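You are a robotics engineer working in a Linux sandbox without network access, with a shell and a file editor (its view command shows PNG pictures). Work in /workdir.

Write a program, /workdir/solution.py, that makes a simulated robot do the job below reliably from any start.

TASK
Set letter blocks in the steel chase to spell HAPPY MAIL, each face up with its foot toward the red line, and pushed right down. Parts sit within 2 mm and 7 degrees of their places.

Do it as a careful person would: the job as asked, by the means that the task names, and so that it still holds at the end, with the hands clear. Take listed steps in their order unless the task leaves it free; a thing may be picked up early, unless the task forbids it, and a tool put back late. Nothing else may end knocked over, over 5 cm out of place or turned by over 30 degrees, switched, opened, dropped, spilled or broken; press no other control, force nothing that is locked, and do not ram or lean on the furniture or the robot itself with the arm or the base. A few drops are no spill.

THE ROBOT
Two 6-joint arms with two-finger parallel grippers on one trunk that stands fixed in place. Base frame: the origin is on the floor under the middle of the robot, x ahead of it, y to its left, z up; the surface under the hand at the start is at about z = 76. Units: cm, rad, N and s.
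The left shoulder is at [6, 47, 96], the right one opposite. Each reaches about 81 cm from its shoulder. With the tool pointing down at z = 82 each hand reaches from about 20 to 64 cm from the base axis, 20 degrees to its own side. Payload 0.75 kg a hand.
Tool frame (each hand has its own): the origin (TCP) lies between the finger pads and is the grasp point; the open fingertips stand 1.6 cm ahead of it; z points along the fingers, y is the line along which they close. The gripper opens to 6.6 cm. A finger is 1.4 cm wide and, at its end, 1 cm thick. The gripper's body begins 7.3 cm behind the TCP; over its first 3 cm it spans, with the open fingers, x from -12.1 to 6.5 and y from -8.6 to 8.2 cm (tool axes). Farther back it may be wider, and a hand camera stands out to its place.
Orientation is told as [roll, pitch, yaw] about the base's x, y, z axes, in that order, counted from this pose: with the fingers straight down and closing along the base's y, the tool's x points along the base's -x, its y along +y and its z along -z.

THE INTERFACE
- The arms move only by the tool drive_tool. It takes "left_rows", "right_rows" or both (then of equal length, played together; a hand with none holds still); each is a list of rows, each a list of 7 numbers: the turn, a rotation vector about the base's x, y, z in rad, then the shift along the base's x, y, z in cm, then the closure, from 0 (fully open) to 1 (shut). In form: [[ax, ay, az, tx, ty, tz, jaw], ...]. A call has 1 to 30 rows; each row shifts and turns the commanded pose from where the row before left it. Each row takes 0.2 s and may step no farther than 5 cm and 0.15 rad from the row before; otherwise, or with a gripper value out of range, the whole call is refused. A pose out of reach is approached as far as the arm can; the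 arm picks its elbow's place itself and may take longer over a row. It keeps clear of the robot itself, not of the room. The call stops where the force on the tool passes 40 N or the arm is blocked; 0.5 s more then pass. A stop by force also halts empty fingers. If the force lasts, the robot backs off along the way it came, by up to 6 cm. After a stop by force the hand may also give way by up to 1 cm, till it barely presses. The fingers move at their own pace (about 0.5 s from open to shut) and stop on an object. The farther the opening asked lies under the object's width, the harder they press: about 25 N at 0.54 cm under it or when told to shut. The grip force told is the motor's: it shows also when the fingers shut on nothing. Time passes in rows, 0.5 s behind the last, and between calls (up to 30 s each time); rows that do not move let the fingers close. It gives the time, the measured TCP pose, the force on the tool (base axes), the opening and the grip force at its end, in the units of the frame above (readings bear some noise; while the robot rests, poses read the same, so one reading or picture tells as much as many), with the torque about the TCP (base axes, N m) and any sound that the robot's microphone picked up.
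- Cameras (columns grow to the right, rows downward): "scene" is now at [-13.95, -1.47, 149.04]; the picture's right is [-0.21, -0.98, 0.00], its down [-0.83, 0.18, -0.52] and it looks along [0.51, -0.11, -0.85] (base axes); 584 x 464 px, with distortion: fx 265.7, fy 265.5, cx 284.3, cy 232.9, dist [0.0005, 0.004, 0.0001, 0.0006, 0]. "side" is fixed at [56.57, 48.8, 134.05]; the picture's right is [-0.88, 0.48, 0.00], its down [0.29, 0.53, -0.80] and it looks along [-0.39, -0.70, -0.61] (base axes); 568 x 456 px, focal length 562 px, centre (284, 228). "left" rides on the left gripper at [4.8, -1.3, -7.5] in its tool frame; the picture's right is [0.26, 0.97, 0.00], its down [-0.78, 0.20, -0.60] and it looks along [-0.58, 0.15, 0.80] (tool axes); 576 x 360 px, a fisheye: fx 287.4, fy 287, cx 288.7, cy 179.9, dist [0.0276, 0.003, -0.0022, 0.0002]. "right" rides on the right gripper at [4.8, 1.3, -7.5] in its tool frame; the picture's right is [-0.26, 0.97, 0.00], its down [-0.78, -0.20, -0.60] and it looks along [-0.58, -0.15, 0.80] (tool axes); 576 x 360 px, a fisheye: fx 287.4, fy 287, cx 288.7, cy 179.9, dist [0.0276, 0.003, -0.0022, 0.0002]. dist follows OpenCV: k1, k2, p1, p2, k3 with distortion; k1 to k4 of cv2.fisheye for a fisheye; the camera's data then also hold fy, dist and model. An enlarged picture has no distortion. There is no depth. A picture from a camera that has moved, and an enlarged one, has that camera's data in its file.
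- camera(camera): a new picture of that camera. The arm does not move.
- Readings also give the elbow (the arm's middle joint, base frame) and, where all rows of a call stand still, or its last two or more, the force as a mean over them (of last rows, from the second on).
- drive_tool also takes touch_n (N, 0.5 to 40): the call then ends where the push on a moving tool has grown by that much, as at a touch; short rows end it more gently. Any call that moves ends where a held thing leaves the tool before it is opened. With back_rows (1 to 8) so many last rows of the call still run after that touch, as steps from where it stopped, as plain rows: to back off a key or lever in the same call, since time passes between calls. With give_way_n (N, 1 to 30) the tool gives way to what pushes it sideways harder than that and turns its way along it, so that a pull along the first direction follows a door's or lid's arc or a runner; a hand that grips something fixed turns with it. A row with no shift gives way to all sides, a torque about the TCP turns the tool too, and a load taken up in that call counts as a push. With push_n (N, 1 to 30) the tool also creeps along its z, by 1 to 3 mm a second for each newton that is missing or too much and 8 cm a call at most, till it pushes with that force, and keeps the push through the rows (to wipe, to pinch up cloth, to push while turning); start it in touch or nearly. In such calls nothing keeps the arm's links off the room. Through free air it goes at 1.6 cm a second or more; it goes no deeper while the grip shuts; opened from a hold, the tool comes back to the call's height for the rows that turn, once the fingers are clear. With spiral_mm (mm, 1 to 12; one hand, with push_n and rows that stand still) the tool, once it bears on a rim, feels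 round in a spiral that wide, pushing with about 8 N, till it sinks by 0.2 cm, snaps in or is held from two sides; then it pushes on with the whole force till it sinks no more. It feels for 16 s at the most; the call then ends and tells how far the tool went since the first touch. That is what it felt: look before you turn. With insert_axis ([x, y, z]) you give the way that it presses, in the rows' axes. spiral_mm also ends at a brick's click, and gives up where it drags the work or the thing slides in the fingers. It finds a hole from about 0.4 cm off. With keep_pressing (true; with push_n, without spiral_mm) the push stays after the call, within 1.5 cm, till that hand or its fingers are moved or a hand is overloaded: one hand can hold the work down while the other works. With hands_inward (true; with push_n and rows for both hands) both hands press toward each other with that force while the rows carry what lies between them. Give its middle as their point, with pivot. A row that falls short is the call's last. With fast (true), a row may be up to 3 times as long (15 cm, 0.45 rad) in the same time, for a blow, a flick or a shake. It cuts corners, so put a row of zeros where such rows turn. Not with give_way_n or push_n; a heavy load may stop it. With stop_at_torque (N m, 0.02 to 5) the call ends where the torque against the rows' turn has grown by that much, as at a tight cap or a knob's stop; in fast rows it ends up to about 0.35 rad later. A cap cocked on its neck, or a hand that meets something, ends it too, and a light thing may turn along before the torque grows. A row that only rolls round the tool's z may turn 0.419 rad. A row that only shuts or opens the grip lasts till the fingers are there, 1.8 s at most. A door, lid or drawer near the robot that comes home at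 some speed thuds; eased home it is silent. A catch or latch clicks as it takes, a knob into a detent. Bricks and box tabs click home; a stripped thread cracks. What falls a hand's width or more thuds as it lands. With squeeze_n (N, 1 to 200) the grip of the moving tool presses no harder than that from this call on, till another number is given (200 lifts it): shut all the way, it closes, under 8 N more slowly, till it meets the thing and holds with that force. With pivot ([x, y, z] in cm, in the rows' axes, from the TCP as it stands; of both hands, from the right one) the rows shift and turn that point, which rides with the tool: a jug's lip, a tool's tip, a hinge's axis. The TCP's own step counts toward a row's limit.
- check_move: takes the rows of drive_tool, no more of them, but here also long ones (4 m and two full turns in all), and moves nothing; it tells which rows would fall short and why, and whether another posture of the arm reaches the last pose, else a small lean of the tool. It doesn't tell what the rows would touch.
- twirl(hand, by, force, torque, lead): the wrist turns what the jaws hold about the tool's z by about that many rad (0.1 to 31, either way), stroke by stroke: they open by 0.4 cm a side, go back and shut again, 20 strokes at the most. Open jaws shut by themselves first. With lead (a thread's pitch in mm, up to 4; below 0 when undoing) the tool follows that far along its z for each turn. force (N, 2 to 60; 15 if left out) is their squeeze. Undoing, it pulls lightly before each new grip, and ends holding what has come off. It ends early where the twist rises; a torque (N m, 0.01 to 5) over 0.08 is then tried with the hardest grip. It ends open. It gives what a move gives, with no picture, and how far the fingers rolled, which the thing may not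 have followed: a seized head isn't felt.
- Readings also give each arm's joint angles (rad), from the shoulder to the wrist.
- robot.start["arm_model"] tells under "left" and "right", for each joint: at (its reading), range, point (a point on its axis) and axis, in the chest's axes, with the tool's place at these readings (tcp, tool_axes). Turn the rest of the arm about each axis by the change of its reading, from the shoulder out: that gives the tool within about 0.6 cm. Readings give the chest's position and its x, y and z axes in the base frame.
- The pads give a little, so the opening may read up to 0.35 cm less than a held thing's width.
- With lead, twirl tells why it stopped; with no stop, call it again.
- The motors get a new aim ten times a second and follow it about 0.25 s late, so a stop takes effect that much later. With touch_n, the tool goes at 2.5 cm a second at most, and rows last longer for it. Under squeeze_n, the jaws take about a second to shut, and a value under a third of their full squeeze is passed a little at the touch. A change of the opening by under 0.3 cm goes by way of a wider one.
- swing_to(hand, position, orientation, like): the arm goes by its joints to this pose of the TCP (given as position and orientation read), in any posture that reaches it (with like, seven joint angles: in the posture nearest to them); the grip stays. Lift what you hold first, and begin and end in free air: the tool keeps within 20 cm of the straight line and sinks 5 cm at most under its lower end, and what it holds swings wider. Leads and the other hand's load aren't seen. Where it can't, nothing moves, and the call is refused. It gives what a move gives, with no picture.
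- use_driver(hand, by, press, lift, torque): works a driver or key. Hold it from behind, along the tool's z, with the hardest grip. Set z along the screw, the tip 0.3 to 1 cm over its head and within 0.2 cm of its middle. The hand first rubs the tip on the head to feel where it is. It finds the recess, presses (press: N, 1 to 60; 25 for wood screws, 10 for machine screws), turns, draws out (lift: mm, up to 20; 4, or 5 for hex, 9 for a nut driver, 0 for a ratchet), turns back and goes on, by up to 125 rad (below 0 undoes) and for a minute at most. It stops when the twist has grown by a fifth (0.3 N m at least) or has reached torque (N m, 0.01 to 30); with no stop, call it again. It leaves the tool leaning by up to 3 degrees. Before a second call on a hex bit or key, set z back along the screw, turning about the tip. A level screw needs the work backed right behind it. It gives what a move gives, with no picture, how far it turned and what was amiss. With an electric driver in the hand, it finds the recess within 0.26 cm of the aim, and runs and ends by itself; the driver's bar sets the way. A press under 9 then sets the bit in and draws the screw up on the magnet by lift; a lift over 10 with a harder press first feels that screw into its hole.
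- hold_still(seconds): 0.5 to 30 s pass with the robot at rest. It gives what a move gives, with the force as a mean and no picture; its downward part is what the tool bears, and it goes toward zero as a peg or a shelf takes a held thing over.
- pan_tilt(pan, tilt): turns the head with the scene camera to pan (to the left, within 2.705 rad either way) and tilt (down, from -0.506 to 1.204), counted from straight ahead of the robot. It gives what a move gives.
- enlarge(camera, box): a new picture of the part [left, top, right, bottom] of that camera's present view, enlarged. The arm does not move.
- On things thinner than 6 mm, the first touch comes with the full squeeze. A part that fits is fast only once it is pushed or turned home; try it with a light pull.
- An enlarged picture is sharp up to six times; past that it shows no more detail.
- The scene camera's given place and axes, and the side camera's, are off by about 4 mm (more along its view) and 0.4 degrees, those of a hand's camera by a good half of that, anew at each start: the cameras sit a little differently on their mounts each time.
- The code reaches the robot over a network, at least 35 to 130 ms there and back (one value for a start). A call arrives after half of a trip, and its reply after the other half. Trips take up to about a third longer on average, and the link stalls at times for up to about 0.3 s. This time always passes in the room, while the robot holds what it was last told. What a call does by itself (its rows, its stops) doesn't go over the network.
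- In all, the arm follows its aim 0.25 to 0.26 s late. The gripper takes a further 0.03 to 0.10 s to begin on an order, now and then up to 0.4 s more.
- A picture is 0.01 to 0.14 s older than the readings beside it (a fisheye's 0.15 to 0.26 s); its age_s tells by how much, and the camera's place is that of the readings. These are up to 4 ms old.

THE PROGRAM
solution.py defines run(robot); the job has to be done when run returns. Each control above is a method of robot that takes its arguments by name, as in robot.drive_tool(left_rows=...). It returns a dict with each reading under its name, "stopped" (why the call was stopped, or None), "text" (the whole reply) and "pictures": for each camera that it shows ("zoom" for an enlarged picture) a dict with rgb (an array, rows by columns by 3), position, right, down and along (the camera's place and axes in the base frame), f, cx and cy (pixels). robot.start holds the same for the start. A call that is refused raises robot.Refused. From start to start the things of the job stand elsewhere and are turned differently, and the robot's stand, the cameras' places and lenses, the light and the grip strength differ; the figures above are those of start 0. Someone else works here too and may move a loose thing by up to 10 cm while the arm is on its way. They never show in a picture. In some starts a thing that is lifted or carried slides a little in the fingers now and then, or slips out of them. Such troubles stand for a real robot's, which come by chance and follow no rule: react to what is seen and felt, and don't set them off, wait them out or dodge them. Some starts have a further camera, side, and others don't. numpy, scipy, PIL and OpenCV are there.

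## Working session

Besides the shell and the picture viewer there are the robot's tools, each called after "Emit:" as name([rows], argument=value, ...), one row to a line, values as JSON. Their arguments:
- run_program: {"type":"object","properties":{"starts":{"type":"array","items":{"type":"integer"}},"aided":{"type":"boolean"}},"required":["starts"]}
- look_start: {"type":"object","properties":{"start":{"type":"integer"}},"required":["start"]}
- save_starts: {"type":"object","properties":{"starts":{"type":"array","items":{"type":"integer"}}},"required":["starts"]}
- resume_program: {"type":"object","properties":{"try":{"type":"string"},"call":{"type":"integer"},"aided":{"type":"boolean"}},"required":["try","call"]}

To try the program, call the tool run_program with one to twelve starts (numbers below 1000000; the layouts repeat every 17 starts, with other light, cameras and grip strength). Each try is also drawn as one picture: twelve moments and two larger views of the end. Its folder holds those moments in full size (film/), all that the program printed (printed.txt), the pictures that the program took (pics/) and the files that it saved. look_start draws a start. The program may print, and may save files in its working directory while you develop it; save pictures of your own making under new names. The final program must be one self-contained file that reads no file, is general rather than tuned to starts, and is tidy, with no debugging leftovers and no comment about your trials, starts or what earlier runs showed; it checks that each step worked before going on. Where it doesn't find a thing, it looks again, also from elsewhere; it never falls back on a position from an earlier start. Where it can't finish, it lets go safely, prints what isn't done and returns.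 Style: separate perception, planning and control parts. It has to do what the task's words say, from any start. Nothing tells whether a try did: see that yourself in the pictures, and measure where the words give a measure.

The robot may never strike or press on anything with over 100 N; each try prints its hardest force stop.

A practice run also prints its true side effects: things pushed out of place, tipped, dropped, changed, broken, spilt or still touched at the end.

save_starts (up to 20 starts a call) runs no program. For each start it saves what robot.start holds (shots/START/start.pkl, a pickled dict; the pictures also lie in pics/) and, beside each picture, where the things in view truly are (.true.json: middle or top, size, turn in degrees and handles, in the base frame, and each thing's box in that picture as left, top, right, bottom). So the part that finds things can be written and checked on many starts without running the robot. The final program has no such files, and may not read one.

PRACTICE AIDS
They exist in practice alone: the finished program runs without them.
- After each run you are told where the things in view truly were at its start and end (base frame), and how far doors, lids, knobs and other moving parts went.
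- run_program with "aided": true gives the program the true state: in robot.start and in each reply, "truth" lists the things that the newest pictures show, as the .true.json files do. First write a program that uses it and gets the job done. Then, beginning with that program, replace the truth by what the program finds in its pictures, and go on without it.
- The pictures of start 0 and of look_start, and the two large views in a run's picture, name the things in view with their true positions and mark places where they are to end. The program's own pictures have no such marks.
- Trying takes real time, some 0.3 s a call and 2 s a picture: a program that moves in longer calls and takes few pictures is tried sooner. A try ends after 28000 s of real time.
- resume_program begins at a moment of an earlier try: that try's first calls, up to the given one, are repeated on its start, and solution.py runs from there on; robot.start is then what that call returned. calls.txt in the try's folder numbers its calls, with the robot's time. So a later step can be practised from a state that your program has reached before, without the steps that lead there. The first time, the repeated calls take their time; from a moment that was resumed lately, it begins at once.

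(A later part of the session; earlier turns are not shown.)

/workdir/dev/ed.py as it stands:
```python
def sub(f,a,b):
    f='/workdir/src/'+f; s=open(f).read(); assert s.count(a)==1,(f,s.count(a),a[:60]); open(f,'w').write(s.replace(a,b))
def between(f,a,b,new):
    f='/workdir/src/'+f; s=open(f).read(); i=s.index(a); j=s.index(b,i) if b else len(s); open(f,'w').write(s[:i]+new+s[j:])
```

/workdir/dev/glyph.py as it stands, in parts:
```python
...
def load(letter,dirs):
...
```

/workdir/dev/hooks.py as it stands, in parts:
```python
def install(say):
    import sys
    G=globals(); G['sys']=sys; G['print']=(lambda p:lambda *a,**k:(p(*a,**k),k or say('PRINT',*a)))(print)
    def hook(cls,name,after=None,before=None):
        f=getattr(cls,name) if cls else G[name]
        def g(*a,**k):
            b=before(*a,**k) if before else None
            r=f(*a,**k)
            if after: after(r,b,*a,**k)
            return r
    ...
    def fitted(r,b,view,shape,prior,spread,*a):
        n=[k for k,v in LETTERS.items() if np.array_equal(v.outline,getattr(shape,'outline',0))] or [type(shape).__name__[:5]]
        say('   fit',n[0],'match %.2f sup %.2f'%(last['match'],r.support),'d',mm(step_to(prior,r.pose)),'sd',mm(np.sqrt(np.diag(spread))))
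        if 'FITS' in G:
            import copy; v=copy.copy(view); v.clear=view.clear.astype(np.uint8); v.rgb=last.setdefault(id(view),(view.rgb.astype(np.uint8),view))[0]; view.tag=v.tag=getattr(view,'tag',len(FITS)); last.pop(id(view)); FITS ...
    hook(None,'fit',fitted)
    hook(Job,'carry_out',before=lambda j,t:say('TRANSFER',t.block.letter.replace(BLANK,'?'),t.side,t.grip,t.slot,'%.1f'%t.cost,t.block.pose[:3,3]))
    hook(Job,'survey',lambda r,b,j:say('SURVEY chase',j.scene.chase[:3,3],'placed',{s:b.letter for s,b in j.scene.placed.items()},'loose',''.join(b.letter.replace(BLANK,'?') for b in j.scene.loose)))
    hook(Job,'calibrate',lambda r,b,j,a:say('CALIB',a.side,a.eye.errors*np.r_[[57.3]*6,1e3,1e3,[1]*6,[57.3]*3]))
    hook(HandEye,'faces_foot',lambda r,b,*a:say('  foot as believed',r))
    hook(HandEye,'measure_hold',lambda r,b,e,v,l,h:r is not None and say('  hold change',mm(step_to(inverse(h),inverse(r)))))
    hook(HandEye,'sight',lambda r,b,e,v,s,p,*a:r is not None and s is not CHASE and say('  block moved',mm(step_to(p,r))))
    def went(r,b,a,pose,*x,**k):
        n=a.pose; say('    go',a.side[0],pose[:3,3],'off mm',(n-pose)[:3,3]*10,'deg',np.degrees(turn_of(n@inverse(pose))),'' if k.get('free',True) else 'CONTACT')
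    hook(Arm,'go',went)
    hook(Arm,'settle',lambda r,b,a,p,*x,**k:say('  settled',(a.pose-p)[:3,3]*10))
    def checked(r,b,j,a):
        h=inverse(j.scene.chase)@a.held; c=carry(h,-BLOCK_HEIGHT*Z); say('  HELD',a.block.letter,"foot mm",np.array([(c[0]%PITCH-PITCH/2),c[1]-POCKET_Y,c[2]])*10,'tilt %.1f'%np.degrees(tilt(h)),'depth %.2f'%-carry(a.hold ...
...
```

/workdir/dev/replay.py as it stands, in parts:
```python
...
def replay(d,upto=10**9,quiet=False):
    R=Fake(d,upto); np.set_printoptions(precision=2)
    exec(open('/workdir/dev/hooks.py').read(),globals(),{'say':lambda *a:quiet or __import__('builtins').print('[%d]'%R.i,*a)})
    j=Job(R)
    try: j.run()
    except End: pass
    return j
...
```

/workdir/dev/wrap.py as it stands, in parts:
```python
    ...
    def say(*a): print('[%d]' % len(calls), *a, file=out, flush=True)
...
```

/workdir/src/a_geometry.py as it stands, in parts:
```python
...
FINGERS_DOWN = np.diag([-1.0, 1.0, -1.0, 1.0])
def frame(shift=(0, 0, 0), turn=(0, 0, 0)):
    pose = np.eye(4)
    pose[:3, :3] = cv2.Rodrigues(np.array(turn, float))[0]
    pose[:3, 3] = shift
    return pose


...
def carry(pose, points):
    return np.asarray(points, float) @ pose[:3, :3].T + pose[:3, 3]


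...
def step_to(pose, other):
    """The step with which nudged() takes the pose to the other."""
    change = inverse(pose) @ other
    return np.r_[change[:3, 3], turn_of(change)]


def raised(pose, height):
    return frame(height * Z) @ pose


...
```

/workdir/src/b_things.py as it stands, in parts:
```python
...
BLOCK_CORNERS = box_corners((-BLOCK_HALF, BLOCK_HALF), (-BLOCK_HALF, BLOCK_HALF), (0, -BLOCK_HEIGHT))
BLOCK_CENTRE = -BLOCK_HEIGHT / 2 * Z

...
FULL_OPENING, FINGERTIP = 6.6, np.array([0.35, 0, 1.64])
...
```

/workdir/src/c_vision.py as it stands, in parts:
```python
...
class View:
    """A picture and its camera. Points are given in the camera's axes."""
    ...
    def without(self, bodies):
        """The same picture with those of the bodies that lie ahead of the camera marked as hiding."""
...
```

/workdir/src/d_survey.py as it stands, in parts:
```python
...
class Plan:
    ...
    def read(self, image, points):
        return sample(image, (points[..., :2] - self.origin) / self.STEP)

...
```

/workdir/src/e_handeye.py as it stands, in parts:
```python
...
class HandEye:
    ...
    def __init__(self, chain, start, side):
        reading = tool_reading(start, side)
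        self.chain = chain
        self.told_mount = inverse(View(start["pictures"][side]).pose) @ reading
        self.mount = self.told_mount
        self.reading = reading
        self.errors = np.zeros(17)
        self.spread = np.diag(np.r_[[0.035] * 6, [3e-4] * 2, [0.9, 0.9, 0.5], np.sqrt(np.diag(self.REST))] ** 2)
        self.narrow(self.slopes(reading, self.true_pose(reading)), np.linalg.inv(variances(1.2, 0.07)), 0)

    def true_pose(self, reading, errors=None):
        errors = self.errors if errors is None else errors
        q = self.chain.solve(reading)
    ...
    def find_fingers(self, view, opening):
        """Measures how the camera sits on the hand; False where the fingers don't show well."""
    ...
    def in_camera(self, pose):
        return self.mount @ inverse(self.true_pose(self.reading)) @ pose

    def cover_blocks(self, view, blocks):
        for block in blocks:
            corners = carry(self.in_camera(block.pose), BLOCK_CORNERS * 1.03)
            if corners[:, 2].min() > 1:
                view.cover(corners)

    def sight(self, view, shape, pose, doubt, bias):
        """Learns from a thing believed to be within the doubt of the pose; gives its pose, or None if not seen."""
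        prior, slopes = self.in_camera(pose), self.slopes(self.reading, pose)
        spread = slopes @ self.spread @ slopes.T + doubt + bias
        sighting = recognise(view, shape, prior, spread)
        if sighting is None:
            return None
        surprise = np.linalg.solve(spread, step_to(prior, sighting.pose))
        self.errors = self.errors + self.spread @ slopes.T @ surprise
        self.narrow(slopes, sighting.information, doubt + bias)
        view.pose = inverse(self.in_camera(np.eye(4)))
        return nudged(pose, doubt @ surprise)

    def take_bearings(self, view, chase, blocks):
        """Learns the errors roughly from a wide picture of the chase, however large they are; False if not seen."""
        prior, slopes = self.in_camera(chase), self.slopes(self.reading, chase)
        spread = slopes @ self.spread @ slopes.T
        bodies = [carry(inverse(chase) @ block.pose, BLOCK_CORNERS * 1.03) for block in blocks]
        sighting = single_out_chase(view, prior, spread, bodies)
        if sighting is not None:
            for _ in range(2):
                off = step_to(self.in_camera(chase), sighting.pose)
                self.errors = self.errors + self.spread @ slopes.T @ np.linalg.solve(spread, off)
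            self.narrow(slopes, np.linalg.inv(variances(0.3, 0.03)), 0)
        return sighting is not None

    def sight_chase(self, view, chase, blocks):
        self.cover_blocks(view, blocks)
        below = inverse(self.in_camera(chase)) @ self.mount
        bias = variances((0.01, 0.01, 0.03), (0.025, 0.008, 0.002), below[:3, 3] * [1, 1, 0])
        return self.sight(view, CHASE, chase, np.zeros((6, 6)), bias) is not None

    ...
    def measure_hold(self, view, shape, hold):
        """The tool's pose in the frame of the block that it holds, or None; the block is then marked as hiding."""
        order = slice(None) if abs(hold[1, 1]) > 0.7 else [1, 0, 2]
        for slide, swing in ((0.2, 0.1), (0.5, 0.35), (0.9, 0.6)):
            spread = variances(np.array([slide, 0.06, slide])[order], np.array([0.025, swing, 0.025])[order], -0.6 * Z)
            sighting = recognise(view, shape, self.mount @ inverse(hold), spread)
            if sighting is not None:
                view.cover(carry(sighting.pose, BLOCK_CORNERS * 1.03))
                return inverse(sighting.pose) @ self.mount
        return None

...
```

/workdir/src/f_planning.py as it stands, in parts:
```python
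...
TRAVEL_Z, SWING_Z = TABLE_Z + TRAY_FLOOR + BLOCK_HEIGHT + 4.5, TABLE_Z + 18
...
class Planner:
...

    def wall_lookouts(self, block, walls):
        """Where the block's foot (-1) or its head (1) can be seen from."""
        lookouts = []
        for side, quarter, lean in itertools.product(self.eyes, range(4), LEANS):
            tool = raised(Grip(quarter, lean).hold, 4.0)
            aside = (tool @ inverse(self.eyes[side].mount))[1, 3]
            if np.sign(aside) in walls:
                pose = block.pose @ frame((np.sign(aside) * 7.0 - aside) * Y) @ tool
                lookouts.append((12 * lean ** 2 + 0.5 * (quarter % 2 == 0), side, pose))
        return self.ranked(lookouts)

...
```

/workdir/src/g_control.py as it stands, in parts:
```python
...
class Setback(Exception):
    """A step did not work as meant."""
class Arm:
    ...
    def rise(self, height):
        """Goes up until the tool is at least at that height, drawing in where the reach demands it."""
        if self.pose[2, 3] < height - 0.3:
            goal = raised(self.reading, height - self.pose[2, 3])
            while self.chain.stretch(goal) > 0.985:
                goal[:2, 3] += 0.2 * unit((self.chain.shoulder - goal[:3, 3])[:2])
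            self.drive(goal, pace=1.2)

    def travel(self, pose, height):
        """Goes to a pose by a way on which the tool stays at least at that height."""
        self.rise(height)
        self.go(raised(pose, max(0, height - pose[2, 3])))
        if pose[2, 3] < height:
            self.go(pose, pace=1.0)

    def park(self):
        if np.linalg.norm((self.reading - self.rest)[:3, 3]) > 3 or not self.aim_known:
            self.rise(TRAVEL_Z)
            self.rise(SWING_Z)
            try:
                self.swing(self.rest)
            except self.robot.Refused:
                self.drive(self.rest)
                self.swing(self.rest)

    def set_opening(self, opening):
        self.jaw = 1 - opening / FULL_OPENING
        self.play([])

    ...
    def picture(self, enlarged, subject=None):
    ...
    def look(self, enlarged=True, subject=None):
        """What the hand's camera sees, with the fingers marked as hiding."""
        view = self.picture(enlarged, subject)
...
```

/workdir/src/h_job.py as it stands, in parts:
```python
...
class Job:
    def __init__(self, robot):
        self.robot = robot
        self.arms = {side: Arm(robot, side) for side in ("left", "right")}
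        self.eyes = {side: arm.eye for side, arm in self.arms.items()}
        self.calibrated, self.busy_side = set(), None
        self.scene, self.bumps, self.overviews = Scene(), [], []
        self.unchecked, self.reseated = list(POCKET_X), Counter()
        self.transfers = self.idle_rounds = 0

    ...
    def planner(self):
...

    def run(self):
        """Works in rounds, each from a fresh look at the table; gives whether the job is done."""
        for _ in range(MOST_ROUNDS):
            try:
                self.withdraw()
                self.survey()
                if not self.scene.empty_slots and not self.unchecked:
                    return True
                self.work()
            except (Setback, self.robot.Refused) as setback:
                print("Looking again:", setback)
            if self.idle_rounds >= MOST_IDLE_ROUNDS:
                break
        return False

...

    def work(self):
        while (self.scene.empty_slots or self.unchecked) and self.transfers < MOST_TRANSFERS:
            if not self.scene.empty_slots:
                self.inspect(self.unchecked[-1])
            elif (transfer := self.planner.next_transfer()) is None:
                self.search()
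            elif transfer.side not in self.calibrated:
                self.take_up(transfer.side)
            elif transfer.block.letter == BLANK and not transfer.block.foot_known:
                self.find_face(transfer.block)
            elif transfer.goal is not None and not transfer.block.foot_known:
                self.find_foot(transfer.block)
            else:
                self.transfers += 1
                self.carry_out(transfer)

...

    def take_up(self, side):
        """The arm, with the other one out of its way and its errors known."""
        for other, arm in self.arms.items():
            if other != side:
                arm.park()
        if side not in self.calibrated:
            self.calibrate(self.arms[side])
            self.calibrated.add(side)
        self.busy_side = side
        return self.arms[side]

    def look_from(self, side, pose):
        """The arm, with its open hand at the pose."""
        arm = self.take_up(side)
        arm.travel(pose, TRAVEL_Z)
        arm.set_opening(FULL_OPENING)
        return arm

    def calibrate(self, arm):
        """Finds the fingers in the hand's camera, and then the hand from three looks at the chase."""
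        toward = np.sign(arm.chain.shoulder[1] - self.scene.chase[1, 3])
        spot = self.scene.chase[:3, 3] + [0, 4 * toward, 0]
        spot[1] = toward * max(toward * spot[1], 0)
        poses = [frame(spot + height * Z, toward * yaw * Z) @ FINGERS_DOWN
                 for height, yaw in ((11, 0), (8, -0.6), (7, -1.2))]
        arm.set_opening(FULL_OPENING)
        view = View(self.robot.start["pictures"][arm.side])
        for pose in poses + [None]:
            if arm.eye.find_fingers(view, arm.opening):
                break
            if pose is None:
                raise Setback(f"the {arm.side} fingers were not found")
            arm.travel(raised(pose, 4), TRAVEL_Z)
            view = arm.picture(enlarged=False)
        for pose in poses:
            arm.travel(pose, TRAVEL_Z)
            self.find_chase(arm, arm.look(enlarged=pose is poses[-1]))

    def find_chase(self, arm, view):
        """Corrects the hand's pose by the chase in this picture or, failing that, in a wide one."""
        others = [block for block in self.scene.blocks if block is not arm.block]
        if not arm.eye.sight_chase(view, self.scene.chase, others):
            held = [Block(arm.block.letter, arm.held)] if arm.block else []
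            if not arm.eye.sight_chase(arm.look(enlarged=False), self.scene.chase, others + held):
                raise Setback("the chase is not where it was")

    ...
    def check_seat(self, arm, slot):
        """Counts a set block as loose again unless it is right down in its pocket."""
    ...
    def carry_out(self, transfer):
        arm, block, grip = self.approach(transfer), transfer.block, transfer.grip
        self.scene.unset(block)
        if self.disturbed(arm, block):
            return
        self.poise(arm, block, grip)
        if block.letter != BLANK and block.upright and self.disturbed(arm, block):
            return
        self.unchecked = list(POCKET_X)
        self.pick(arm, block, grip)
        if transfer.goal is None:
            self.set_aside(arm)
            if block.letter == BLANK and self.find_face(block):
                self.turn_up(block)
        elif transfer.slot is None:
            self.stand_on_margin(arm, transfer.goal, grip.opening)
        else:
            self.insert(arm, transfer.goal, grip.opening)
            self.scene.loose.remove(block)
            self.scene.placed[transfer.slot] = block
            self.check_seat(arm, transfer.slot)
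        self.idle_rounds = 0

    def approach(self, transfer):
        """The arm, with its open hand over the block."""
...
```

```bash
cd /workdir && cat > /tmp/e4.py <<'E'
exec(open('dev/ed.py').read())
sub('b_things.py','BLOCK_CENTRE = ','BLOCK_HULL = 1.03 * BLOCK_CORNERS\nBLOCK_CENTRE = ')
between('e_handeye.py','    def cover_blocks','    def sight(self','')
sub('e_handeye.py','''        self.cover_blocks(view, blocks)
''','''        view = view.without(carry(self.in_camera(block.pose), BLOCK_HULL) for block in blocks)
''')
sub('e_handeye.py','block.pose, BLOCK_CORNERS * 1.03) for block in blocks]','block.pose, BLOCK_HULL) for block in blocks]')
sub('e_handeye.py','carry(sighting.pose, BLOCK_CORNERS * 1.03)','carry(sighting.pose, BLOCK_HULL)')
sub('e_handeye.py','''        self.mount = self.told_mount
        self.reading = reading
        self.errors = np.zeros(17)
''','''        self.mount = self.told_mount
        self.start_over(reading)

    def start_over(self, reading):
        """Forgets all that was learnt of the errors."""
        self.reading = reading
        self.errors = np.zeros(17)
''')
sub('g_control.py','''    def park(self):''','''    def tour(self, poses):
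        """Travels from pose to pose, and waits at each till the next is asked for."""
        for pose in poses:
            self.travel(pose, TRAVEL_Z)
            yield pose

    def park(self):''')
sub('f_planning.py','''    def wall_lookouts(''','''    def chase_lookouts(self, side):
        """Three poses, ever lower and more turned, from which a hand sees the chase."""
        toward = np.sign(self.eyes[side].chain.shoulder[1] - self.scene.chase[1, 3])
        spot = self.scene.chase[:3, 3] + [0, 4 * toward, 0]
        spot[1] = toward * max(toward * spot[1], 0)
        return [frame(spot + height * Z, toward * yaw * Z) @ FINGERS_DOWN
                for height, yaw in ((11, 0), (8, -0.6), (7, -1.2))]

    def wall_lookouts(''')
between('h_job.py','    def take_up(','    def look_from(','''    def take_up(self, side):
        """The arm, with the other one out of its way."""
        for other, arm in self.arms.items():
            if other != side:
                arm.park()
        self.busy_side = side
        return self.arms[side]

''')
between('h_job.py','    def calibrate(','    def find_chase(','''    def calibrate(self, side):
        """Finds the fingers in the hand's camera, and then the hand, at first roughly, from looks at the chase."""
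        arm, eye, poses = self.take_up(side), self.eyes[side], self.planner.chase_lookouts(side)
        arm.rise(TRAVEL_Z)
        arm.set_opening(FULL_OPENING)
        eye.start_over(arm.reading)
        pictures = itertools.chain([View(self.robot.start["pictures"][side])],
                                   (arm.picture(enlarged=False) for _ in arm.tour(raised(pose, 4) for pose in poses)))
        if not any(eye.find_fingers(view, arm.opening) for view in pictures):
            raise Setback(f"the {side} fingers were not found")
        looks = (arm.look(enlarged=False) for _ in arm.tour(poses))
        if not any(eye.take_bearings(view, self.scene.chase, self.scene.blocks) for view in looks):
            raise Setback(f"the {side} hand did not find the chase")
        for pose in arm.tour(poses):
            self.find_chase(arm, arm.look(enlarged=pose is poses[-1]))
        self.calibrated.add(side)

''')
sub('h_job.py','''        self.calibrated, self.busy_side = set(), None
''','''        self.calibrated, self.proven, self.busy_side = set(), set(), None
''')
sub('h_job.py','''        """Works in rounds, each from a fresh look at the table; gives whether the job is done."""
''','''        """Works in rounds, each from a fresh look at the table; gives whether the job is done.

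        A hand that meets a setback before it has moved a block as meant is calibrated anew.
        """
''')
sub('h_job.py','''                print("Looking again:", setback)
''','''                print("Looking again:", setback)
                self.calibrated -= {self.busy_side} - self.proven
''')
sub('h_job.py','''    def work(self):
''','''    def work(self):
        for side in self.arms:
            if side not in self.calibrated:
                self.calibrate(side)
''')
sub('h_job.py','''            elif transfer.side not in self.calibrated:
                self.take_up(transfer.side)
''','')
sub('h_job.py','''            self.check_seat(arm, transfer.slot)
        self.idle_rounds = 0
''','''            self.check_seat(arm, transfer.slot)
        self.proven.add(arm.side)
        self.idle_rounds = 0
''')
E
python3 /tmp/e4.py && python3 - <<'E'
s=open('/workdir/dev/hooks.py').read()
s=s.replace("lambda r,b,j,a:say('CALIB',a.side,a.eye.errors*","lambda r,b,j,a:say('CALIB',a,j.eyes[a].errors*")
s=s.replace("install(say)\n","install(say)\n") 
s=s.replace("    hook(HandEye,'faces_foot'","    hook(None,'single_out_chase',lambda r,b,v,p,*a:say('BEARINGS',r and '%.2f'%r.score,r and mm(step_to(p,r.pose))))\n    hook(HandEye,'faces_foot'")
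open('/workdir/dev/hooks.py','w').write(s)
E
./build.sh dev
cat > dev/k5.py <<'E'
import pickle,glob,sys,numpy as np
np.set_printoptions(precision=1,suppress=True,linewidth=200)
rows=[]
for f in sorted(sum([glob.glob(a+'/log.pkl') for a in sys.argv[1:]],[])):
    start,calls=pickle.load(open(f,'rb')); jaw={'left':0,'right':0}; hist={'left':[],'right':[]}
    for i,(n,k,r) in enumerate(calls):
        if n!='drive_tool': continue
        s='left' if 'left_rows' in k else 'right'; j=k[s+'_rows'][-1][6]; F=np.array(r[s+'_force'])
        hist[s].append(F)
        if jaw[s]==1 and j<1 and len(hist[s])>3: rows.append((f[5:-8],i+1,s,hist[s][-3],hist[s][-2],F))
        jaw[s]=j
A=np.array([[np.linalg.norm(x) for x in r[3:]] for r in rows]); print(len(A),'push, relaxed, opened: percentiles 50 90 99 100'); print(np.percentile(A,[50,90,99,100],axis=0).T)
for i in np.argsort(-A[:,1])[:10]: print(*rows[i])
print()
for i in np.argsort(-A[:,0])[:6]: print(*rows[i])
E
python3 dev/k5.py runs/015_* runs/016_* runs/022_* runs/024_*
```

```text
1949 solution.py
305 push, relaxed, opened: percentiles 50 90 99 100
[[15.  19.4 23.4 27.3]
 [ 3.9  9.8 15.9 21.2]
 [ 3.3  9.2 13.5 17.6]]
015_start112 304 left [-13.6  22.7   6.7] [-11.3  17.9  -0.9] [ 5.8 -9.   0.5]
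016_start144 364 left [-9.1 19.3  5. ] [  9.2 -17.7   2.4] [ 0.3  2.6 -0.2]
022_start207 168 right [ 1.7  5.8 12.4] [ -8.9 -16.1  -1.9] [-4.3 -7.5  0.5]
016_start144 331 left [  8.6 -18.2  -1.2] [  6.  -14.5   2.6] [ 0.1 -0.5  0.7]
015_start127 281 left [-9.3 17.9  4.4] [  7.3 -13.8   0.9] [  6.1 -13.8  -0.7]
024_start202 59 right [ 4.   5.6 13.3] [ 7.1 12.8  3.8] [ 0.   0.2 -1.5]
015_start107 165 left [ 5.2 -6.4 12.2] [  7.3 -12.1   1. ] [ 4.6 -6.  -1. ]
015_start125 97 left [ 4.8 -8.2 14.7] [-5.7 12.7 -1.1] [-0.5 -0.8  0.3]
016_start137 172 right [ -6.9 -12.6   3.7] [ 6.8 11.9 -0.9] [ 2.3  3.3 -1.6]
015_start114 302 left [ 1.9 -4.6 14. ] [  5.5 -12.    1.2] [ 0.2 -1.5  0.1]

015_start112 304 left [-13.6  22.7   6.7] [-11.3  17.9  -0.9] [ 5.8 -9.   0.5]
016_start141 304 left [-12.4  21.8   7.2] [ 2.8 -3.2  2.6] [ 3.1 -4.3 -0.5]
015_start127 60 left [-11.6  15.2  17.4] [ 0.9 -0.2  3.4] [ 2.8 -4.4 -0.8]
015_start107 288 left [-11.8  19.7   4.8] [ 0.7 -1.3 -1.7] [  9.5 -14.8   0.3]
022_start204 39 right [-10.1 -19.2   8.1] [4.5 6.4 0.3] [ 1.5  3.2 -0.6]
022_start200 75 left [-9.5 19.2  8. ] [-1.   3.6  0.7] [-0.8  2.3 -1.1]
```

Emit:
run_program(starts=[300,312,313,314,315,316,317,318,319,320,321,322])

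```text
start 300: the program ran to its end; ended at 595 s after 420 calls; force stops 0; side effects: none; picture: runs/031_start300/film.png
truly, at the start (base frame, cm): letter h block middle [44.0, 0.5, 77.6], turned -96.0 degrees; letter a block middle [38.5, -10.3, 77.6], turned 173.0 degrees; letter p block middle [38.7, 6.2, 77.6], turned -3.0 degrees; letter p block middle [43.9, -10.3, 77.6], turned 98.0 degrees; letter y block middle [39.8, 1.7, 77.6], turned -73.0 degrees; letter m block middle [31.1, -22.5, 77.2], turned 127.0 degrees; letter a block middle [44.1, 16.6, 77.6], turned -82.0 degrees; letter i block middle [45.0, 11.7, 77.6], turned 84.0 degrees; letter l block middle [37.1, 15.9, 77.6], turned 122.0 degrees; letter e block middle [38.6, -4.6, 77.6], turned -78.0 degrees; letter r block middle [44.0, -5.0, 77.6], turned -101.0 degrees; letter t block middle [43.9, -15.6, 77.6], turned -81.0 degrees; steel chase middle [29.2, 1.0, 76.7], turned -90.0 degrees; type tray middle [41.3, 0.6, 76.5], turned -90.0 degrees; letter s block middle [44.0, 5.9, 77.6], turned -101.0 degrees; letter o block middle [38.7, 11.4, 77.6], turned -96.0 degrees
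truly, at the end (base frame, cm): letter h block middle [29.8, 12.0, 77.7], turned -90.0 degrees; letter a block middle [29.8, -5.1, 77.7], turned -90.0 degrees; letter p block middle [29.8, 7.1, 77.7], turned -90.0 degrees; letter p block middle [29.8, 4.7, 77.7], turned -90.0 degrees; letter y block middle [29.8, 2.2, 77.7], turned -90.0 degrees; letter m block middle [29.8, -2.6, 77.7], turned -90.0 degrees; letter a block middle [29.8, 9.5, 77.7], turned -90.0 degrees; letter i block middle [29.8, -7.6, 77.7], turned -90.0 degrees; letter l block middle [29.8, -10.1, 77.7], turned -90.0 degrees; patterned paper strip middle [59.9, -35.2, 76.1]; letter t block middle [43.9, -15.6, 77.6], turned -81.0 degrees; black card strip middle [57.3, -27.5, 76.0]; letter o block middle [38.7, 11.4, 77.6], turned -96.0 degrees; gift tag middle [55.0, 18.0, 76.0], turned 12.0 degrees
HAPPY MAIL is set.

start 312: the program ran to its end; ended at 747 s after 481 calls; force stops 0; side effects: none; picture: runs/031_start312/film.png
truly, at the start (base frame, cm): letter h block middle [43.5, -10.7, 77.6], turned 31.0 degrees; letter a block middle [39.1, -19.8, 77.6], turned 174.0 degrees; letter p block middle [39.0, -1.9, 77.6], turned -3.0 degrees; letter p block middle [44.5, -19.8, 77.6], turned 99.0 degrees; letter y block middle [39.1, -8.9, 77.6], turned -101.0 degrees; letter m block middle [33.7, -31.8, 77.2], turned 98.0 degrees; letter a block middle [46.8, 5.2, 77.6], turned 170.0 degrees; letter i block middle [47.1, 1.5, 77.6], turned -180.0 degrees; letter l block middle [39.1, 9.6, 77.6], turned -131.0 degrees; letter o block middle [39.1, 1.9, 77.6], turned -95.0 degrees; steel chase middle [29.2, -9.0, 76.7], turned -90.0 degrees; letter s block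 middle [44.5, -3.6, 77.6], turned -100.0 degrees; letter e block middle [39.1, -14.1, 77.6], turned -78.0 degrees; gift tag middle [55.0, 8.0, 76.0], turned 12.0 degrees; type tray middle [41.8, -8.9, 76.5], turned -90.0 degrees; letter r block middle [44.5, -14.4, 77.6], turned -100.0 degrees
truly, at the end (base frame, cm): letter h block middle [29.8, 2.1, 77.7], turned -90.0 degrees; letter a block middle [29.8, -15.1, 77.7], turned -90.0 degrees; letter p block middle [29.8, -2.9, 77.7], turned -90.0 degrees; letter p block middle [29.8, -5.3, 77.7], turned -90.0 degrees; letter y block middle [29.8, -7.7, 77.7], turned -90.0 degrees; letter m block middle [29.8, -12.6, 77.7], turned -90.0 degrees; letter a block middle [29.8, -0.4, 77.7], turned -90.0 degrees; letter i block middle [29.8, -17.5, 77.7], turned -90.0 degrees; letter l block middle [29.8, -20.0, 77.7], turned -90.0 degrees; letter t block middle [44.5, -25.0, 77.6], turned -80.0 degrees; black card strip middle [57.3, -37.5, 76.0]; patterned paper strip middle [59.9, -45.2, 76.1]; letter e block middle [39.1, -14.1, 77.6], turned -78.0 degrees; card scrap middle [54.5, -23.5, 76.0], turned -76.0 degrees; letter r block middle [44.5, -14.5, 77.6], turned -100.0 degrees; steel chase middle [29.2, -9.0, 76.7], turned -90.0 degrees
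HAPPY MAIL is set.

start 313: the program ran to its end; ended at 660 s after 433 calls; force stops 0; side effects: none; picture: runs/031_start313/film.png
truly, at the start (base frame, cm): letter h block middle [49.3, -4.0, 77.6], turned -95.0 degrees; letter a block middle [43.9, -14.9, 77.6], turned 174.0 degrees; letter p block middle [42.1, 0.1, 77.6], turned -148.0 degrees; letter p block middle [49.3, -14.9, 77.6], turned 99.0 degrees; letter y block middle [45.4, -4.9, 77.6], turned 91.0 degrees; letter m block middle [33.7, -21.9, 77.2], turned -68.0 degrees; letter a block middle [51.2, 14.3, 77.6], turned -62.0 degrees; letter i block middle [49.3, 6.8, 77.6], turned -90.0 degrees; letter l block middle [43.3, 13.5, 77.6], turned 39.0 degrees; steel chase middle [34.2, -4.0, 76.7], turned -90.0 degrees; letter o block middle [43.9, 6.8, 77.6], turned -95.0 degrees; letter e block middle [43.9, -9.2, 77.6], turned -78.0 degrees; letter r block middle [49.3, -9.6, 77.6], turned -100.0 degrees; type tray middle [46.6, -4.0, 76.5], turned -90.0 degrees; letter t block middle [49.3, -20.1, 77.6], turned -81.0 degrees; letter s block middle [49.3, 1.3, 77.6], turned -101.0 degrees
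truly, at the end (base frame, cm): letter h block middle [34.8, 7.1, 77.7], turned -90.0 degrees; letter a block middle [34.8, -10.1, 77.7], turned -90.0 degrees; letter p block middle [34.8, -0.3, 77.7], turned -90.0 degrees; letter p block middle [34.8, 2.2, 77.7], turned -90.0 degrees; letter y block middle [34.8, -2.8, 77.7], turned -90.0 degrees; letter m block middle [34.8, -7.6, 77.7], turned -90.0 degrees; letter a block middle [34.8, 4.5, 77.7], turned -90.0 degrees; letter i block middle [34.8, -12.5, 77.7], turned -90.0 degrees; letter l block middle [34.8, -15.0, 77.7], turned -90.0 degrees; letter t block middle [49.3, -20.1, 77.6], turned -81.0 degrees; black card strip middle [62.3, -32.5, 76.0]; patterned paper strip middle [64.9, -40.2, 76.1]
HAPPY MAIL is set.

start 314: the program ran to its end; ended at 609 s after 431 calls; force stops 0; side effects: none; picture: runs/031_start314/film.png
truly, at the start (base frame, cm): letter h block middle [44.3, 1.0, 77.6], turned -95.0 degrees; letter a block middle [38.9, -9.9, 77.6], turned 174.0 degrees; letter p block middle [37.0, 6.6, 77.6], turned 82.0 degrees; letter p block middle [44.3, -9.9, 77.6], turned 99.0 degrees; letter y block middle [37.9, 2.0, 77.6], turned 78.0 degrees; letter m block middle [29.5, -27.8, 77.2], turned 106.0 degrees; letter a block middle [45.5, 15.0, 77.6], turned -106.0 degrees; letter i block middle [44.4, 10.2, 77.6], turned -27.0 degrees; letter l block middle [37.6, 18.5, 77.6], turned -126.0 degrees; letter e block middle [38.9, -4.2, 77.6], turned -78.0 degrees; letter r block middle [44.3, -4.6, 77.6], turned -100.0 degrees; steel chase middle [29.2, 1.0, 76.7], turned -90.0 degrees; letter t block middle [44.3, -15.1, 77.6], turned -81.0 degrees; type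 tray middle [41.6, 1.0, 76.5], turned -90.0 degrees; letter o block middle [38.9, 11.8, 77.6], turned -95.0 degrees; letter s block middle [44.3, 6.3, 77.6], turned -101.0 degrees
truly, at the end (base frame, cm): letter h block middle [29.8, 12.0, 77.7], turned -90.0 degrees; letter a block middle [29.8, -5.1, 77.7], turned -90.0 degrees; letter p block middle [29.8, 7.1, 77.7], turned -90.0 degrees; letter p block middle [29.8, 4.7, 77.7], turned -91.0 degrees; letter y block middle [29.8, 2.2, 77.7], turned -90.0 degrees; letter m block middle [29.8, -2.6, 77.7], turned -90.0 degrees; letter a block middle [29.8, 9.5, 77.7], turned -90.0 degrees; letter i block middle [29.8, -7.6, 77.7], turned -90.0 degrees; letter l block middle [29.8, -10.1, 77.7], turned -90.0 degrees; patterned paper strip middle [59.9, -35.2, 76.1]; black card strip middle [57.3, -27.5, 76.0]; letter t block middle [44.3, -15.1, 77.6], turned -81.0 degrees; letter o block middle [38.9, 11.8, 77.6], turned -95.0 degrees; gift tag middle [55.0, 18.0, 76.0], turned 12.0 degrees
HAPPY MAIL is set.

start 315: the program ran to its end; ended at 673 s after 452 calls; force stops 0; side effects: none; picture: runs/031_start315/film.png
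truly, at the start (base frame, cm): letter h block middle [48.7, -3.7, 77.6], turned -96.0 degrees; letter a block middle [42.0, -15.2, 77.6], turned 59.0 degrees; letter p block middle [43.3, 1.9, 77.6], turned -3.0 degrees; letter p block middle [48.7, -14.6, 77.6], turned 99.0 degrees; letter y block middle [43.3, -3.7, 77.6], turned -101.0 degrees; letter m block middle [42.1, -21.2, 77.6], turned 45.0 degrees; letter a block middle [49.4, 14.3, 77.6], turned 137.0 degrees; letter i block middle [47.2, 7.9, 77.6], turned -157.0 degrees; letter l block middle [45.2, 14.8, 77.6], turned -156.0 degrees; letter o block middle [43.3, 7.1, 77.6], turned -95.0 degrees; steel chase middle [34.2, -4.0, 76.7], turned -90.0 degrees; letter e block middle [43.3, -8.9, 77.6], turned -78.0 degrees; letter s block middle [48.7, 1.6, 77.6], turned -101.0 degrees; gift tag middle [60.0, 13.0, 76.0], turned 12.0 degrees; letter r block middle [48.7, -9.3, 77.6], turned -101.0 degrees; type tray middle [46.0, -3.7, 76.5], turned -90.0 degrees
truly, at the end (base frame, cm): letter h block middle [34.8, 7.0, 77.7], turned -90.0 degrees; letter a block middle [34.8, -10.1, 77.7], turned -90.0 degrees; letter p block middle [34.8, 2.1, 77.7], turned -90.0 degrees; letter p block middle [34.8, -0.3, 77.7], turned -90.0 degrees; letter y block middle [34.8, -2.8, 77.7], turned -90.0 degrees; letter m block middle [34.8, -7.7, 77.7], turned -90.0 degrees; letter a block middle [34.8, 4.5, 77.7], turned -90.0 degrees; letter i block middle [34.8, -12.6, 77.7], turned -90.0 degrees; letter l block middle [34.8, -15.0, 77.7], turned -90.0 degrees; letter t block middle [48.7, -19.8, 77.6], turned -81.0 degrees; black card strip middle [62.3, -32.5, 76.0]; patterned paper strip middle [64.8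, -40.2, 76.1]
Looking again: L is not where it was
HAPPY MAIL is set.

start 316: the program ran to its end; ended at 722 s after 456 calls; force stops 0; side effects: none; picture: runs/031_start316/film.png
truly, at the start (base frame, cm): letter h block middle [49.3, -4.0, 77.6], turned -95.0 degrees; letter a block middle [41.7, -16.0, 77.6], turned -21.0 degrees; letter p block middle [43.9, 1.6, 77.6], turned -3.0 degrees; letter p block middle [49.3, -14.9, 77.6], turned 99.0 degrees; letter y block middle [44.3, -2.3, 77.6], turned 75.0 degrees; letter m block middle [36.5, -22.0, 77.2], turned 96.0 degrees; letter a block middle [47.5, 10.3, 77.6], turned -18.0 degrees; letter i block middle [49.3, 6.8, 77.6], turned -90.0 degrees; letter l block middle [42.4, 12.6, 77.6], turned 155.0 degrees; steel chase middle [34.2, -4.0, 76.7], turned -90.0 degrees; letter e block middle [43.9, -9.2, 77.6], turned -78.0 degrees; letter o block middle [43.9, 6.8, 77.6], turned -95.0 degrees; letter r block middle [49.3, -9.6, 77.6], turned -100.0 degrees; letter t block middle [49.3, -20.1, 77.6], turned -81.0 degrees; type tray middle [46.6, -4.0, 76.5], turned -90.0 degrees; letter s block middle [49.3, 1.3, 77.6], turned -101.0 degrees
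truly, at the end (base frame, cm): letter h block middle [34.8, 7.1, 77.7], turned -90.0 degrees; letter a block middle [34.8, -10.1, 77.7], turned -90.0 degrees; letter p block middle [34.8, 2.1, 77.7], turned -90.0 degrees; letter p block middle [34.8, -0.3, 77.7], turned -90.0 degrees; letter y block middle [34.8, -2.8, 77.7], turned -90.0 degrees; letter m block middle [34.8, -7.6, 77.7], turned -90.0 degrees; letter a block middle [34.8, 4.6, 77.7], turned -90.0 degrees; letter i block middle [34.8, -12.5, 77.7], turned -90.0 degrees; letter l block middle [34.8, -15.0, 77.7], turned -90.0 degrees; letter t block middle [49.3, -20.1, 77.6], turned -81.0 degrees; black card strip middle [62.3, -32.5, 76.0]; patterned paper strip middle [64.9, -40.2, 76.1]
HAPPY MAIL is set.

start 317: the program ran to its end; ended at 565 s after 378 calls; force stops 0; side effects: none; picture: runs/031_start317/film.png
truly, at the start (base frame, cm): letter h block middle [44.0, 0.5, 77.6], turned -96.0 degrees; letter a block middle [38.5, -10.3, 77.6], turned 173.0 degrees; letter p block middle [38.7, 6.1, 77.6], turned -3.0 degrees; letter p block middle [43.9, -10.3, 77.6], turned 98.0 degrees; letter y block middle [39.8, 1.7, 77.6], turned -73.0 degrees; letter m block middle [31.1, -22.5, 77.2], turned 127.0 degrees; letter a block middle [44.1, 16.6, 77.6], turned -82.0 degrees; letter i block middle [45.0, 11.7, 77.6], turned 84.0 degrees; letter l block middle [37.1, 15.9, 77.6], turned 122.0 degrees; letter e block middle [38.6, -4.7, 77.6], turned -78.0 degrees; letter t block middle [43.9, -15.6, 77.6], turned -81.0 degrees; letter r block middle [44.0, -5.0, 77.6], turned -101.0 degrees; steel chase middle [29.2, 1.0, 76.7], turned -90.0 degrees; type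 tray middle [41.3, 0.5, 76.5], turned -90.0 degrees; letter o block middle [38.7, 11.4, 77.6], turned -96.0 degrees; letter s block middle [44.0, 5.9, 77.6], turned -101.0 degrees
truly, at the end (base frame, cm): letter h block middle [29.8, 12.0, 77.7], turned -90.0 degrees; letter a block middle [29.8, -5.1, 77.7], turned -90.0 degrees; letter p block middle [29.8, 7.1, 77.7], turned -90.0 degrees; letter p block middle [29.8, 4.7, 77.7], turned -90.0 degrees; letter y block middle [29.8, 2.2, 77.7], turned -90.0 degrees; letter m block middle [29.8, -2.7, 77.7], turned -90.0 degrees; letter a block middle [29.8, 9.5, 77.7], turned -90.0 degrees; letter i block middle [29.8, -7.6, 77.7], turned -90.0 degrees; letter l block middle [29.8, -10.0, 77.7], turned -90.0 degrees; patterned paper strip middle [59.9, -35.2, 76.1]; letter t block middle [43.9, -15.6, 77.6], turned -81.0 degrees; black card strip middle [57.3, -27.5, 76.0]; letter o block middle [38.7, 11.4, 77.6], turned -96.0 degrees; gift tag middle [55.0, 18.0, 76.0], turned 12.0 degrees
HAPPY MAIL is set.

start 318: the program ran to its end; ended at 697 s after 458 calls; force stops 0; side effects: none; picture: runs/031_start318/film.png
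truly, at the start (base frame, cm): letter h block middle [49.1, -3.0, 77.6], turned -95.0 degrees; letter a block middle [44.6, -12.1, 77.6], turned -17.0 degrees; letter p block middle [43.7, 2.6, 77.6], turned -2.0 degrees; letter p block middle [49.2, -13.8, 77.6], turned 99.0 degrees; letter y block middle [43.7, -3.0, 77.6], turned -100.0 degrees; letter m block middle [40.6, -30.3, 77.2], turned -90.0 degrees; letter a block middle [49.0, 13.1, 77.6], turned -81.0 degrees; letter i block middle [49.0, 7.9, 77.6], turned -90.0 degrees; letter l block middle [41.2, 13.0, 77.6], turned -100.0 degrees; letter o block middle [43.6, 7.8, 77.6], turned -95.0 degrees; letter s block middle [49.1, 2.4, 77.6], turned -100.0 degrees; steel chase middle [34.2, -4.0, 76.7], turned -90.0 degrees; letter e block middle [43.8, -8.2, 77.6], turned -77.0 degrees; type tray middle [46.4, -3.0, 76.5], turned -89.0 degrees; gift tag middle [60.0, 13.0, 76.0], turned 12.0 degrees; letter r block middle [49.2, -8.5, 77.6], turned -100.0 degrees
truly, at the end (base frame, cm): letter h block middle [34.8, 7.0, 77.7], turned -90.0 degrees; letter a block middle [34.8, -10.1, 77.7], turned -90.0 degrees; letter p block middle [34.8, 2.1, 77.7], turned -90.0 degrees; letter p block middle [34.8, -0.3, 77.7], turned -90.0 degrees; letter y block middle [34.8, -2.7, 77.7], turned -90.0 degrees; letter m block middle [34.8, -7.6, 77.7], turned -90.0 degrees; letter a block middle [34.8, 4.5, 77.7], turned -90.0 degrees; letter i block middle [34.8, -12.6, 77.7], turned -90.0 degrees; letter l block middle [34.8, -15.0, 77.7], turned -90.0 degrees; letter t block middle [49.3, -19.0, 77.6], turned -80.0 degrees; black card strip middle [62.3, -32.5, 76.0]; patterned paper strip middle [64.8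, -40.2, 76.1]
HAPPY MAIL is set.

start 319: the program ran to its end; ended at 679 s after 435 calls; force stops 0; side effects: none; picture: runs/031_start319/film.png
truly, at the start (base frame, cm): letter h block middle [43.6, -7.4, 77.6], turned -94.0 degrees; letter a block middle [38.4, -18.3, 77.6], turned 175.0 degrees; letter p block middle [38.3, -0.5, 77.6], turned -6.0 degrees; letter p block middle [43.8, -18.2, 77.6], turned 100.0 degrees; letter y block middle [38.2, -7.4, 77.6], turned -100.0 degrees; letter m block middle [30.6, -30.1, 77.2], turned -88.0 degrees; letter a block middle [43.3, 8.7, 77.6], turned -81.0 degrees; letter i block middle [43.4, 3.5, 77.6], turned -89.0 degrees; letter l block middle [36.1, 9.4, 77.6], turned 149.0 degrees; steel chase middle [29.2, -9.0, 76.7], turned -90.0 degrees; letter e block middle [38.3, -12.7, 77.6], turned -77.0 degrees; letter o block middle [38.0, 3.3, 77.6], turned -94.0 degrees; letter r block middle [43.7, -12.9, 77.6], turned -99.0 degrees; type tray middle [40.9, -7.4, 76.5], turned -89.0 degrees; letter s block middle [43.5, -2.0, 77.6], turned -99.0 degrees; letter t block middle [43.9, -23.5, 77.6], turned -79.0 degrees
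truly, at the end (base frame, cm): letter h block middle [29.8, 2.0, 77.7], turned -90.0 degrees; letter a block middle [29.8, -15.1, 77.7], turned -90.0 degrees; letter p block middle [29.8, -2.8, 77.7], turned -90.0 degrees; letter p block middle [29.8, -5.3, 77.7], turned -90.0 degrees; letter y block middle [29.8, -7.8, 77.7], turned -90.0 degrees; letter m block middle [29.8, -12.6, 77.7], turned -90.0 degrees; letter a block middle [29.8, -0.5, 77.7], turned -90.0 degrees; letter i block middle [29.8, -17.5, 77.7], turned -90.0 degrees; letter l block middle [29.8, -20.0, 77.7], turned -90.0 degrees; letter t block middle [43.9, -23.5, 77.6], turned -79.0 degrees; black card strip middle [57.3, -37.5, 76.0]; patterned paper strip middle [59.8, -45.2, 76.1]; card scrap middle [54.5, -23.5, 76.0], turned -76.0 degrees; letter e block middle [38.3, -12.7, 77.6], turned -77.0 degrees; letter r block middle [43.7, -12.9, 77.6], turned -99.0 degrees; steel chase middle [29.2, -9.0, 76.7], turned -90.0 degrees
Looking again: H is not where it was
HAPPY MAIL is set.

start 320: the program ran to its end; ended at 597 s after 426 calls; force stops 0; side effects: none; picture: runs/031_start320/film.png
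truly, at the start (base frame, cm): letter h block middle [43.8, -7.5, 77.6], turned -150.0 degrees; letter a block middle [38.9, -19.9, 77.6], turned 174.0 degrees; letter p block middle [38.9, -3.4, 77.6], turned -3.0 degrees; letter p block middle [42.9, -18.2, 77.6], turned -169.0 degrees; letter y block middle [38.9, -9.0, 77.6], turned -101.0 degrees; letter m block middle [27.8, -27.8, 77.2], turned -143.0 degrees; letter a block middle [44.3, 7.0, 77.6], turned -82.0 degrees; letter i block middle [44.3, 1.8, 77.6], turned -90.0 degrees; letter l block middle [38.6, 9.4, 77.6], turned 102.0 degrees; letter e block middle [38.9, -14.2, 77.6], turned -78.0 degrees; letter t block middle [44.3, -25.1, 77.6], turned -81.0 degrees; letter r block middle [44.3, -14.6, 77.6], turned -100.0 degrees; letter o block middle [38.9, 1.8, 77.6], turned -95.0 degrees; type tray middle [41.6, -9.0, 76.5], turned -90.0 degrees; steel chase middle [29.2, -9.0, 76.7], turned -90.0 degrees; letter s block middle [44.3, -3.7, 77.6], turned -101.0 degrees
truly, at the end (base frame, cm): letter h block middle [29.8, 2.1, 77.7], turned -90.0 degrees; letter a block middle [29.8, -15.1, 77.7], turned -90.0 degrees; letter p block middle [29.8, -2.9, 77.7], turned -90.0 degrees; letter p block middle [29.8, -5.4, 77.7], turned -90.0 degrees; letter y block middle [29.8, -7.8, 77.7], turned -90.0 degrees; letter m block middle [29.8, -12.6, 77.7], turned -90.0 degrees; letter a block middle [29.8, -0.5, 77.7], turned -90.0 degrees; letter i block middle [29.8, -17.5, 77.7], turned -90.0 degrees; letter l block middle [29.8, -20.0, 77.7], turned -90.0 degrees; letter t block middle [44.3, -25.1, 77.6], turned -81.0 degrees; black card strip middle [57.3, -37.5, 76.0]; patterned paper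 strip middle [59.8, -45.2, 76.1]; letter e block middle [38.9, -14.2, 77.6], turned -78.0 degrees; card scrap middle [54.5, -23.5, 76.0], turned -76.0 degrees; letter r block middle [44.3, -14.6, 77.6], turned -100.0 degrees; steel chase middle [29.2, -9.0, 76.7], turned -90.0 degrees
truly, parts that move: letter scale tare button slides from 0 (shut) to 2 (open) mm: -0 at the start, -0 to -0 on the way, -0 at the end
HAPPY MAIL is set.

start 321: the program ran to its end; ended at 566 s after 397 calls; force stops 0; side effects: none; picture: runs/031_start321/film.png
truly, at the start (base frame, cm): letter h block middle [42.9, -10.8, 77.6], turned 78.0 degrees; letter a block middle [38.9, -19.9, 77.6], turned 174.0 degrees; letter p block middle [36.6, -2.2, 77.6], turned -85.0 degrees; letter p block middle [44.3, -19.9, 77.6], turned 99.0 degrees; letter y block middle [38.9, -9.0, 77.6], turned -101.0 degrees; letter m block middle [30.4, -28.8, 77.2], turned -102.0 degrees; letter a block middle [46.6, 7.7, 77.6], turned -111.0 degrees; letter i block middle [45.2, 2.2, 77.6], turned 19.0 degrees; letter l block middle [37.3, 8.8, 77.6], turned 33.0 degrees; letter e block middle [38.9, -14.2, 77.6], turned -78.0 degrees; letter r block middle [44.3, -14.6, 77.6], turned -100.0 degrees; letter t block middle [44.3, -25.1, 77.6], turned -81.0 degrees; type tray middle [41.6, -9.0, 76.5], turned -90.0 degrees; steel chase middle [29.2, -9.0, 76.7], turned -90.0 degrees; letter s block middle [44.3, -3.7, 77.6], turned -101.0 degrees; card scrap middle [54.5, -23.5, 76.0], turned -76.0 degrees
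truly, at the end (base frame, cm): letter h block middle [29.8, 2.1, 77.7], turned -90.0 degrees; letter a block middle [29.8, -15.1, 77.7], turned -90.0 degrees; letter p block middle [29.8, -5.3, 77.7], turned -90.0 degrees; letter p block middle [29.8, -2.9, 77.7], turned -89.0 degrees; letter y block middle [29.8, -7.7, 77.7], turned -90.0 degrees; letter m block middle [29.8, -12.6, 77.7], turned -90.0 degrees; letter a block middle [29.8, -0.5, 77.7], turned -90.0 degrees; letter i block middle [29.8, -17.5, 77.7], turned -90.0 degrees; letter l block middle [29.8, -20.0, 77.7], turned -90.0 degrees; letter t block middle [44.3, -25.1, 77.6], turned -81.0 degrees; black card strip middle [57.3, -37.5, 76.0]; patterned paper strip middle [59.9, -45.2, 76.1]; letter e block middle [38.9, -14.2, 77.6], turned -78.0 degrees; card scrap middle [54.5, -23.5, 76.0], turned -76.0 degrees; letter r block middle [44.3, -14.6, 77.6], turned -100.0 degrees; steel chase middle [29.2, -9.0, 76.7], turned -90.0 degrees
HAPPY MAIL is set.

start 322: the program ran to its end; ended at 567 s after 414 calls; force stops 0; side effects: none; picture: runs/031_start322/film.png
truly, at the start (base frame, cm): letter h block middle [46.6, -8.1, 77.6], turned -88.0 degrees; letter a block middle [36.7, -17.7, 77.6], turned -92.0 degrees; letter p block middle [38.9, -3.4, 77.6], turned -3.0 degrees; letter p block middle [42.0, -21.3, 77.6], turned 133.0 degrees; letter y block middle [37.1, -8.6, 77.6], turned -159.0 degrees; letter m block middle [26.1, -33.9, 77.2], turned 77.0 degrees; letter a block middle [46.5, 8.1, 77.6], turned -58.0 degrees; letter i block middle [44.3, 1.8, 77.6], turned -90.0 degrees; letter l block middle [36.9, 6.2, 77.6], turned -111.0 degrees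; letter e block middle [38.9, -14.2, 77.6], turned -78.0 degrees; steel chase middle [29.2, -9.0, 76.7], turned -90.0 degrees; letter o block middle [38.9, 1.8, 77.6], turned -95.0 degrees; letter r block middle [44.3, -14.6, 77.6], turned -100.0 degrees; letter t block middle [44.3, -25.1, 77.6], turned -81.0 degrees; type tray middle [41.6, -9.0, 76.5], turned -90.0 degrees; letter s block middle [44.3, -3.7, 77.6], turned -101.0 degrees
truly, at the end (base frame, cm): letter h block middle [29.8, 2.1, 77.7], turned -90.0 degrees; letter a block middle [29.8, -15.2, 77.7], turned -90.0 degrees; letter p block middle [29.8, -2.8, 77.7], turned -90.0 degrees; letter p block middle [29.8, -5.4, 77.7], turned -90.0 degrees; letter y block middle [29.8, -7.8, 77.7], turned -90.0 degrees; letter m block middle [29.8, -12.6, 77.7], turned -90.0 degrees; letter a block middle [29.8, -0.5, 77.7], turned -90.0 degrees; letter i block middle [29.8, -17.6, 77.7], turned -90.0 degrees; letter l block middle [29.8, -20.0, 77.7], turned -90.0 degrees; letter t block middle [44.3, -25.1, 77.6], turned -81.0 degrees; black card strip middle [57.3, -37.5, 76.0]; patterned paper strip middle [59.8, -45.2, 76.1]; letter e block middle [38.9, -14.2, 77.6], turned -78.0 degrees; card scrap middle [54.5, -23.5, 76.0], turned -76.0 degrees; letter r block middle [44.3, -14.5, 77.6], turned -100.0 degrees; steel chase middle [29.2, -9.0, 76.7], turned -90.0 degrees
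HAPPY MAIL is set.
```

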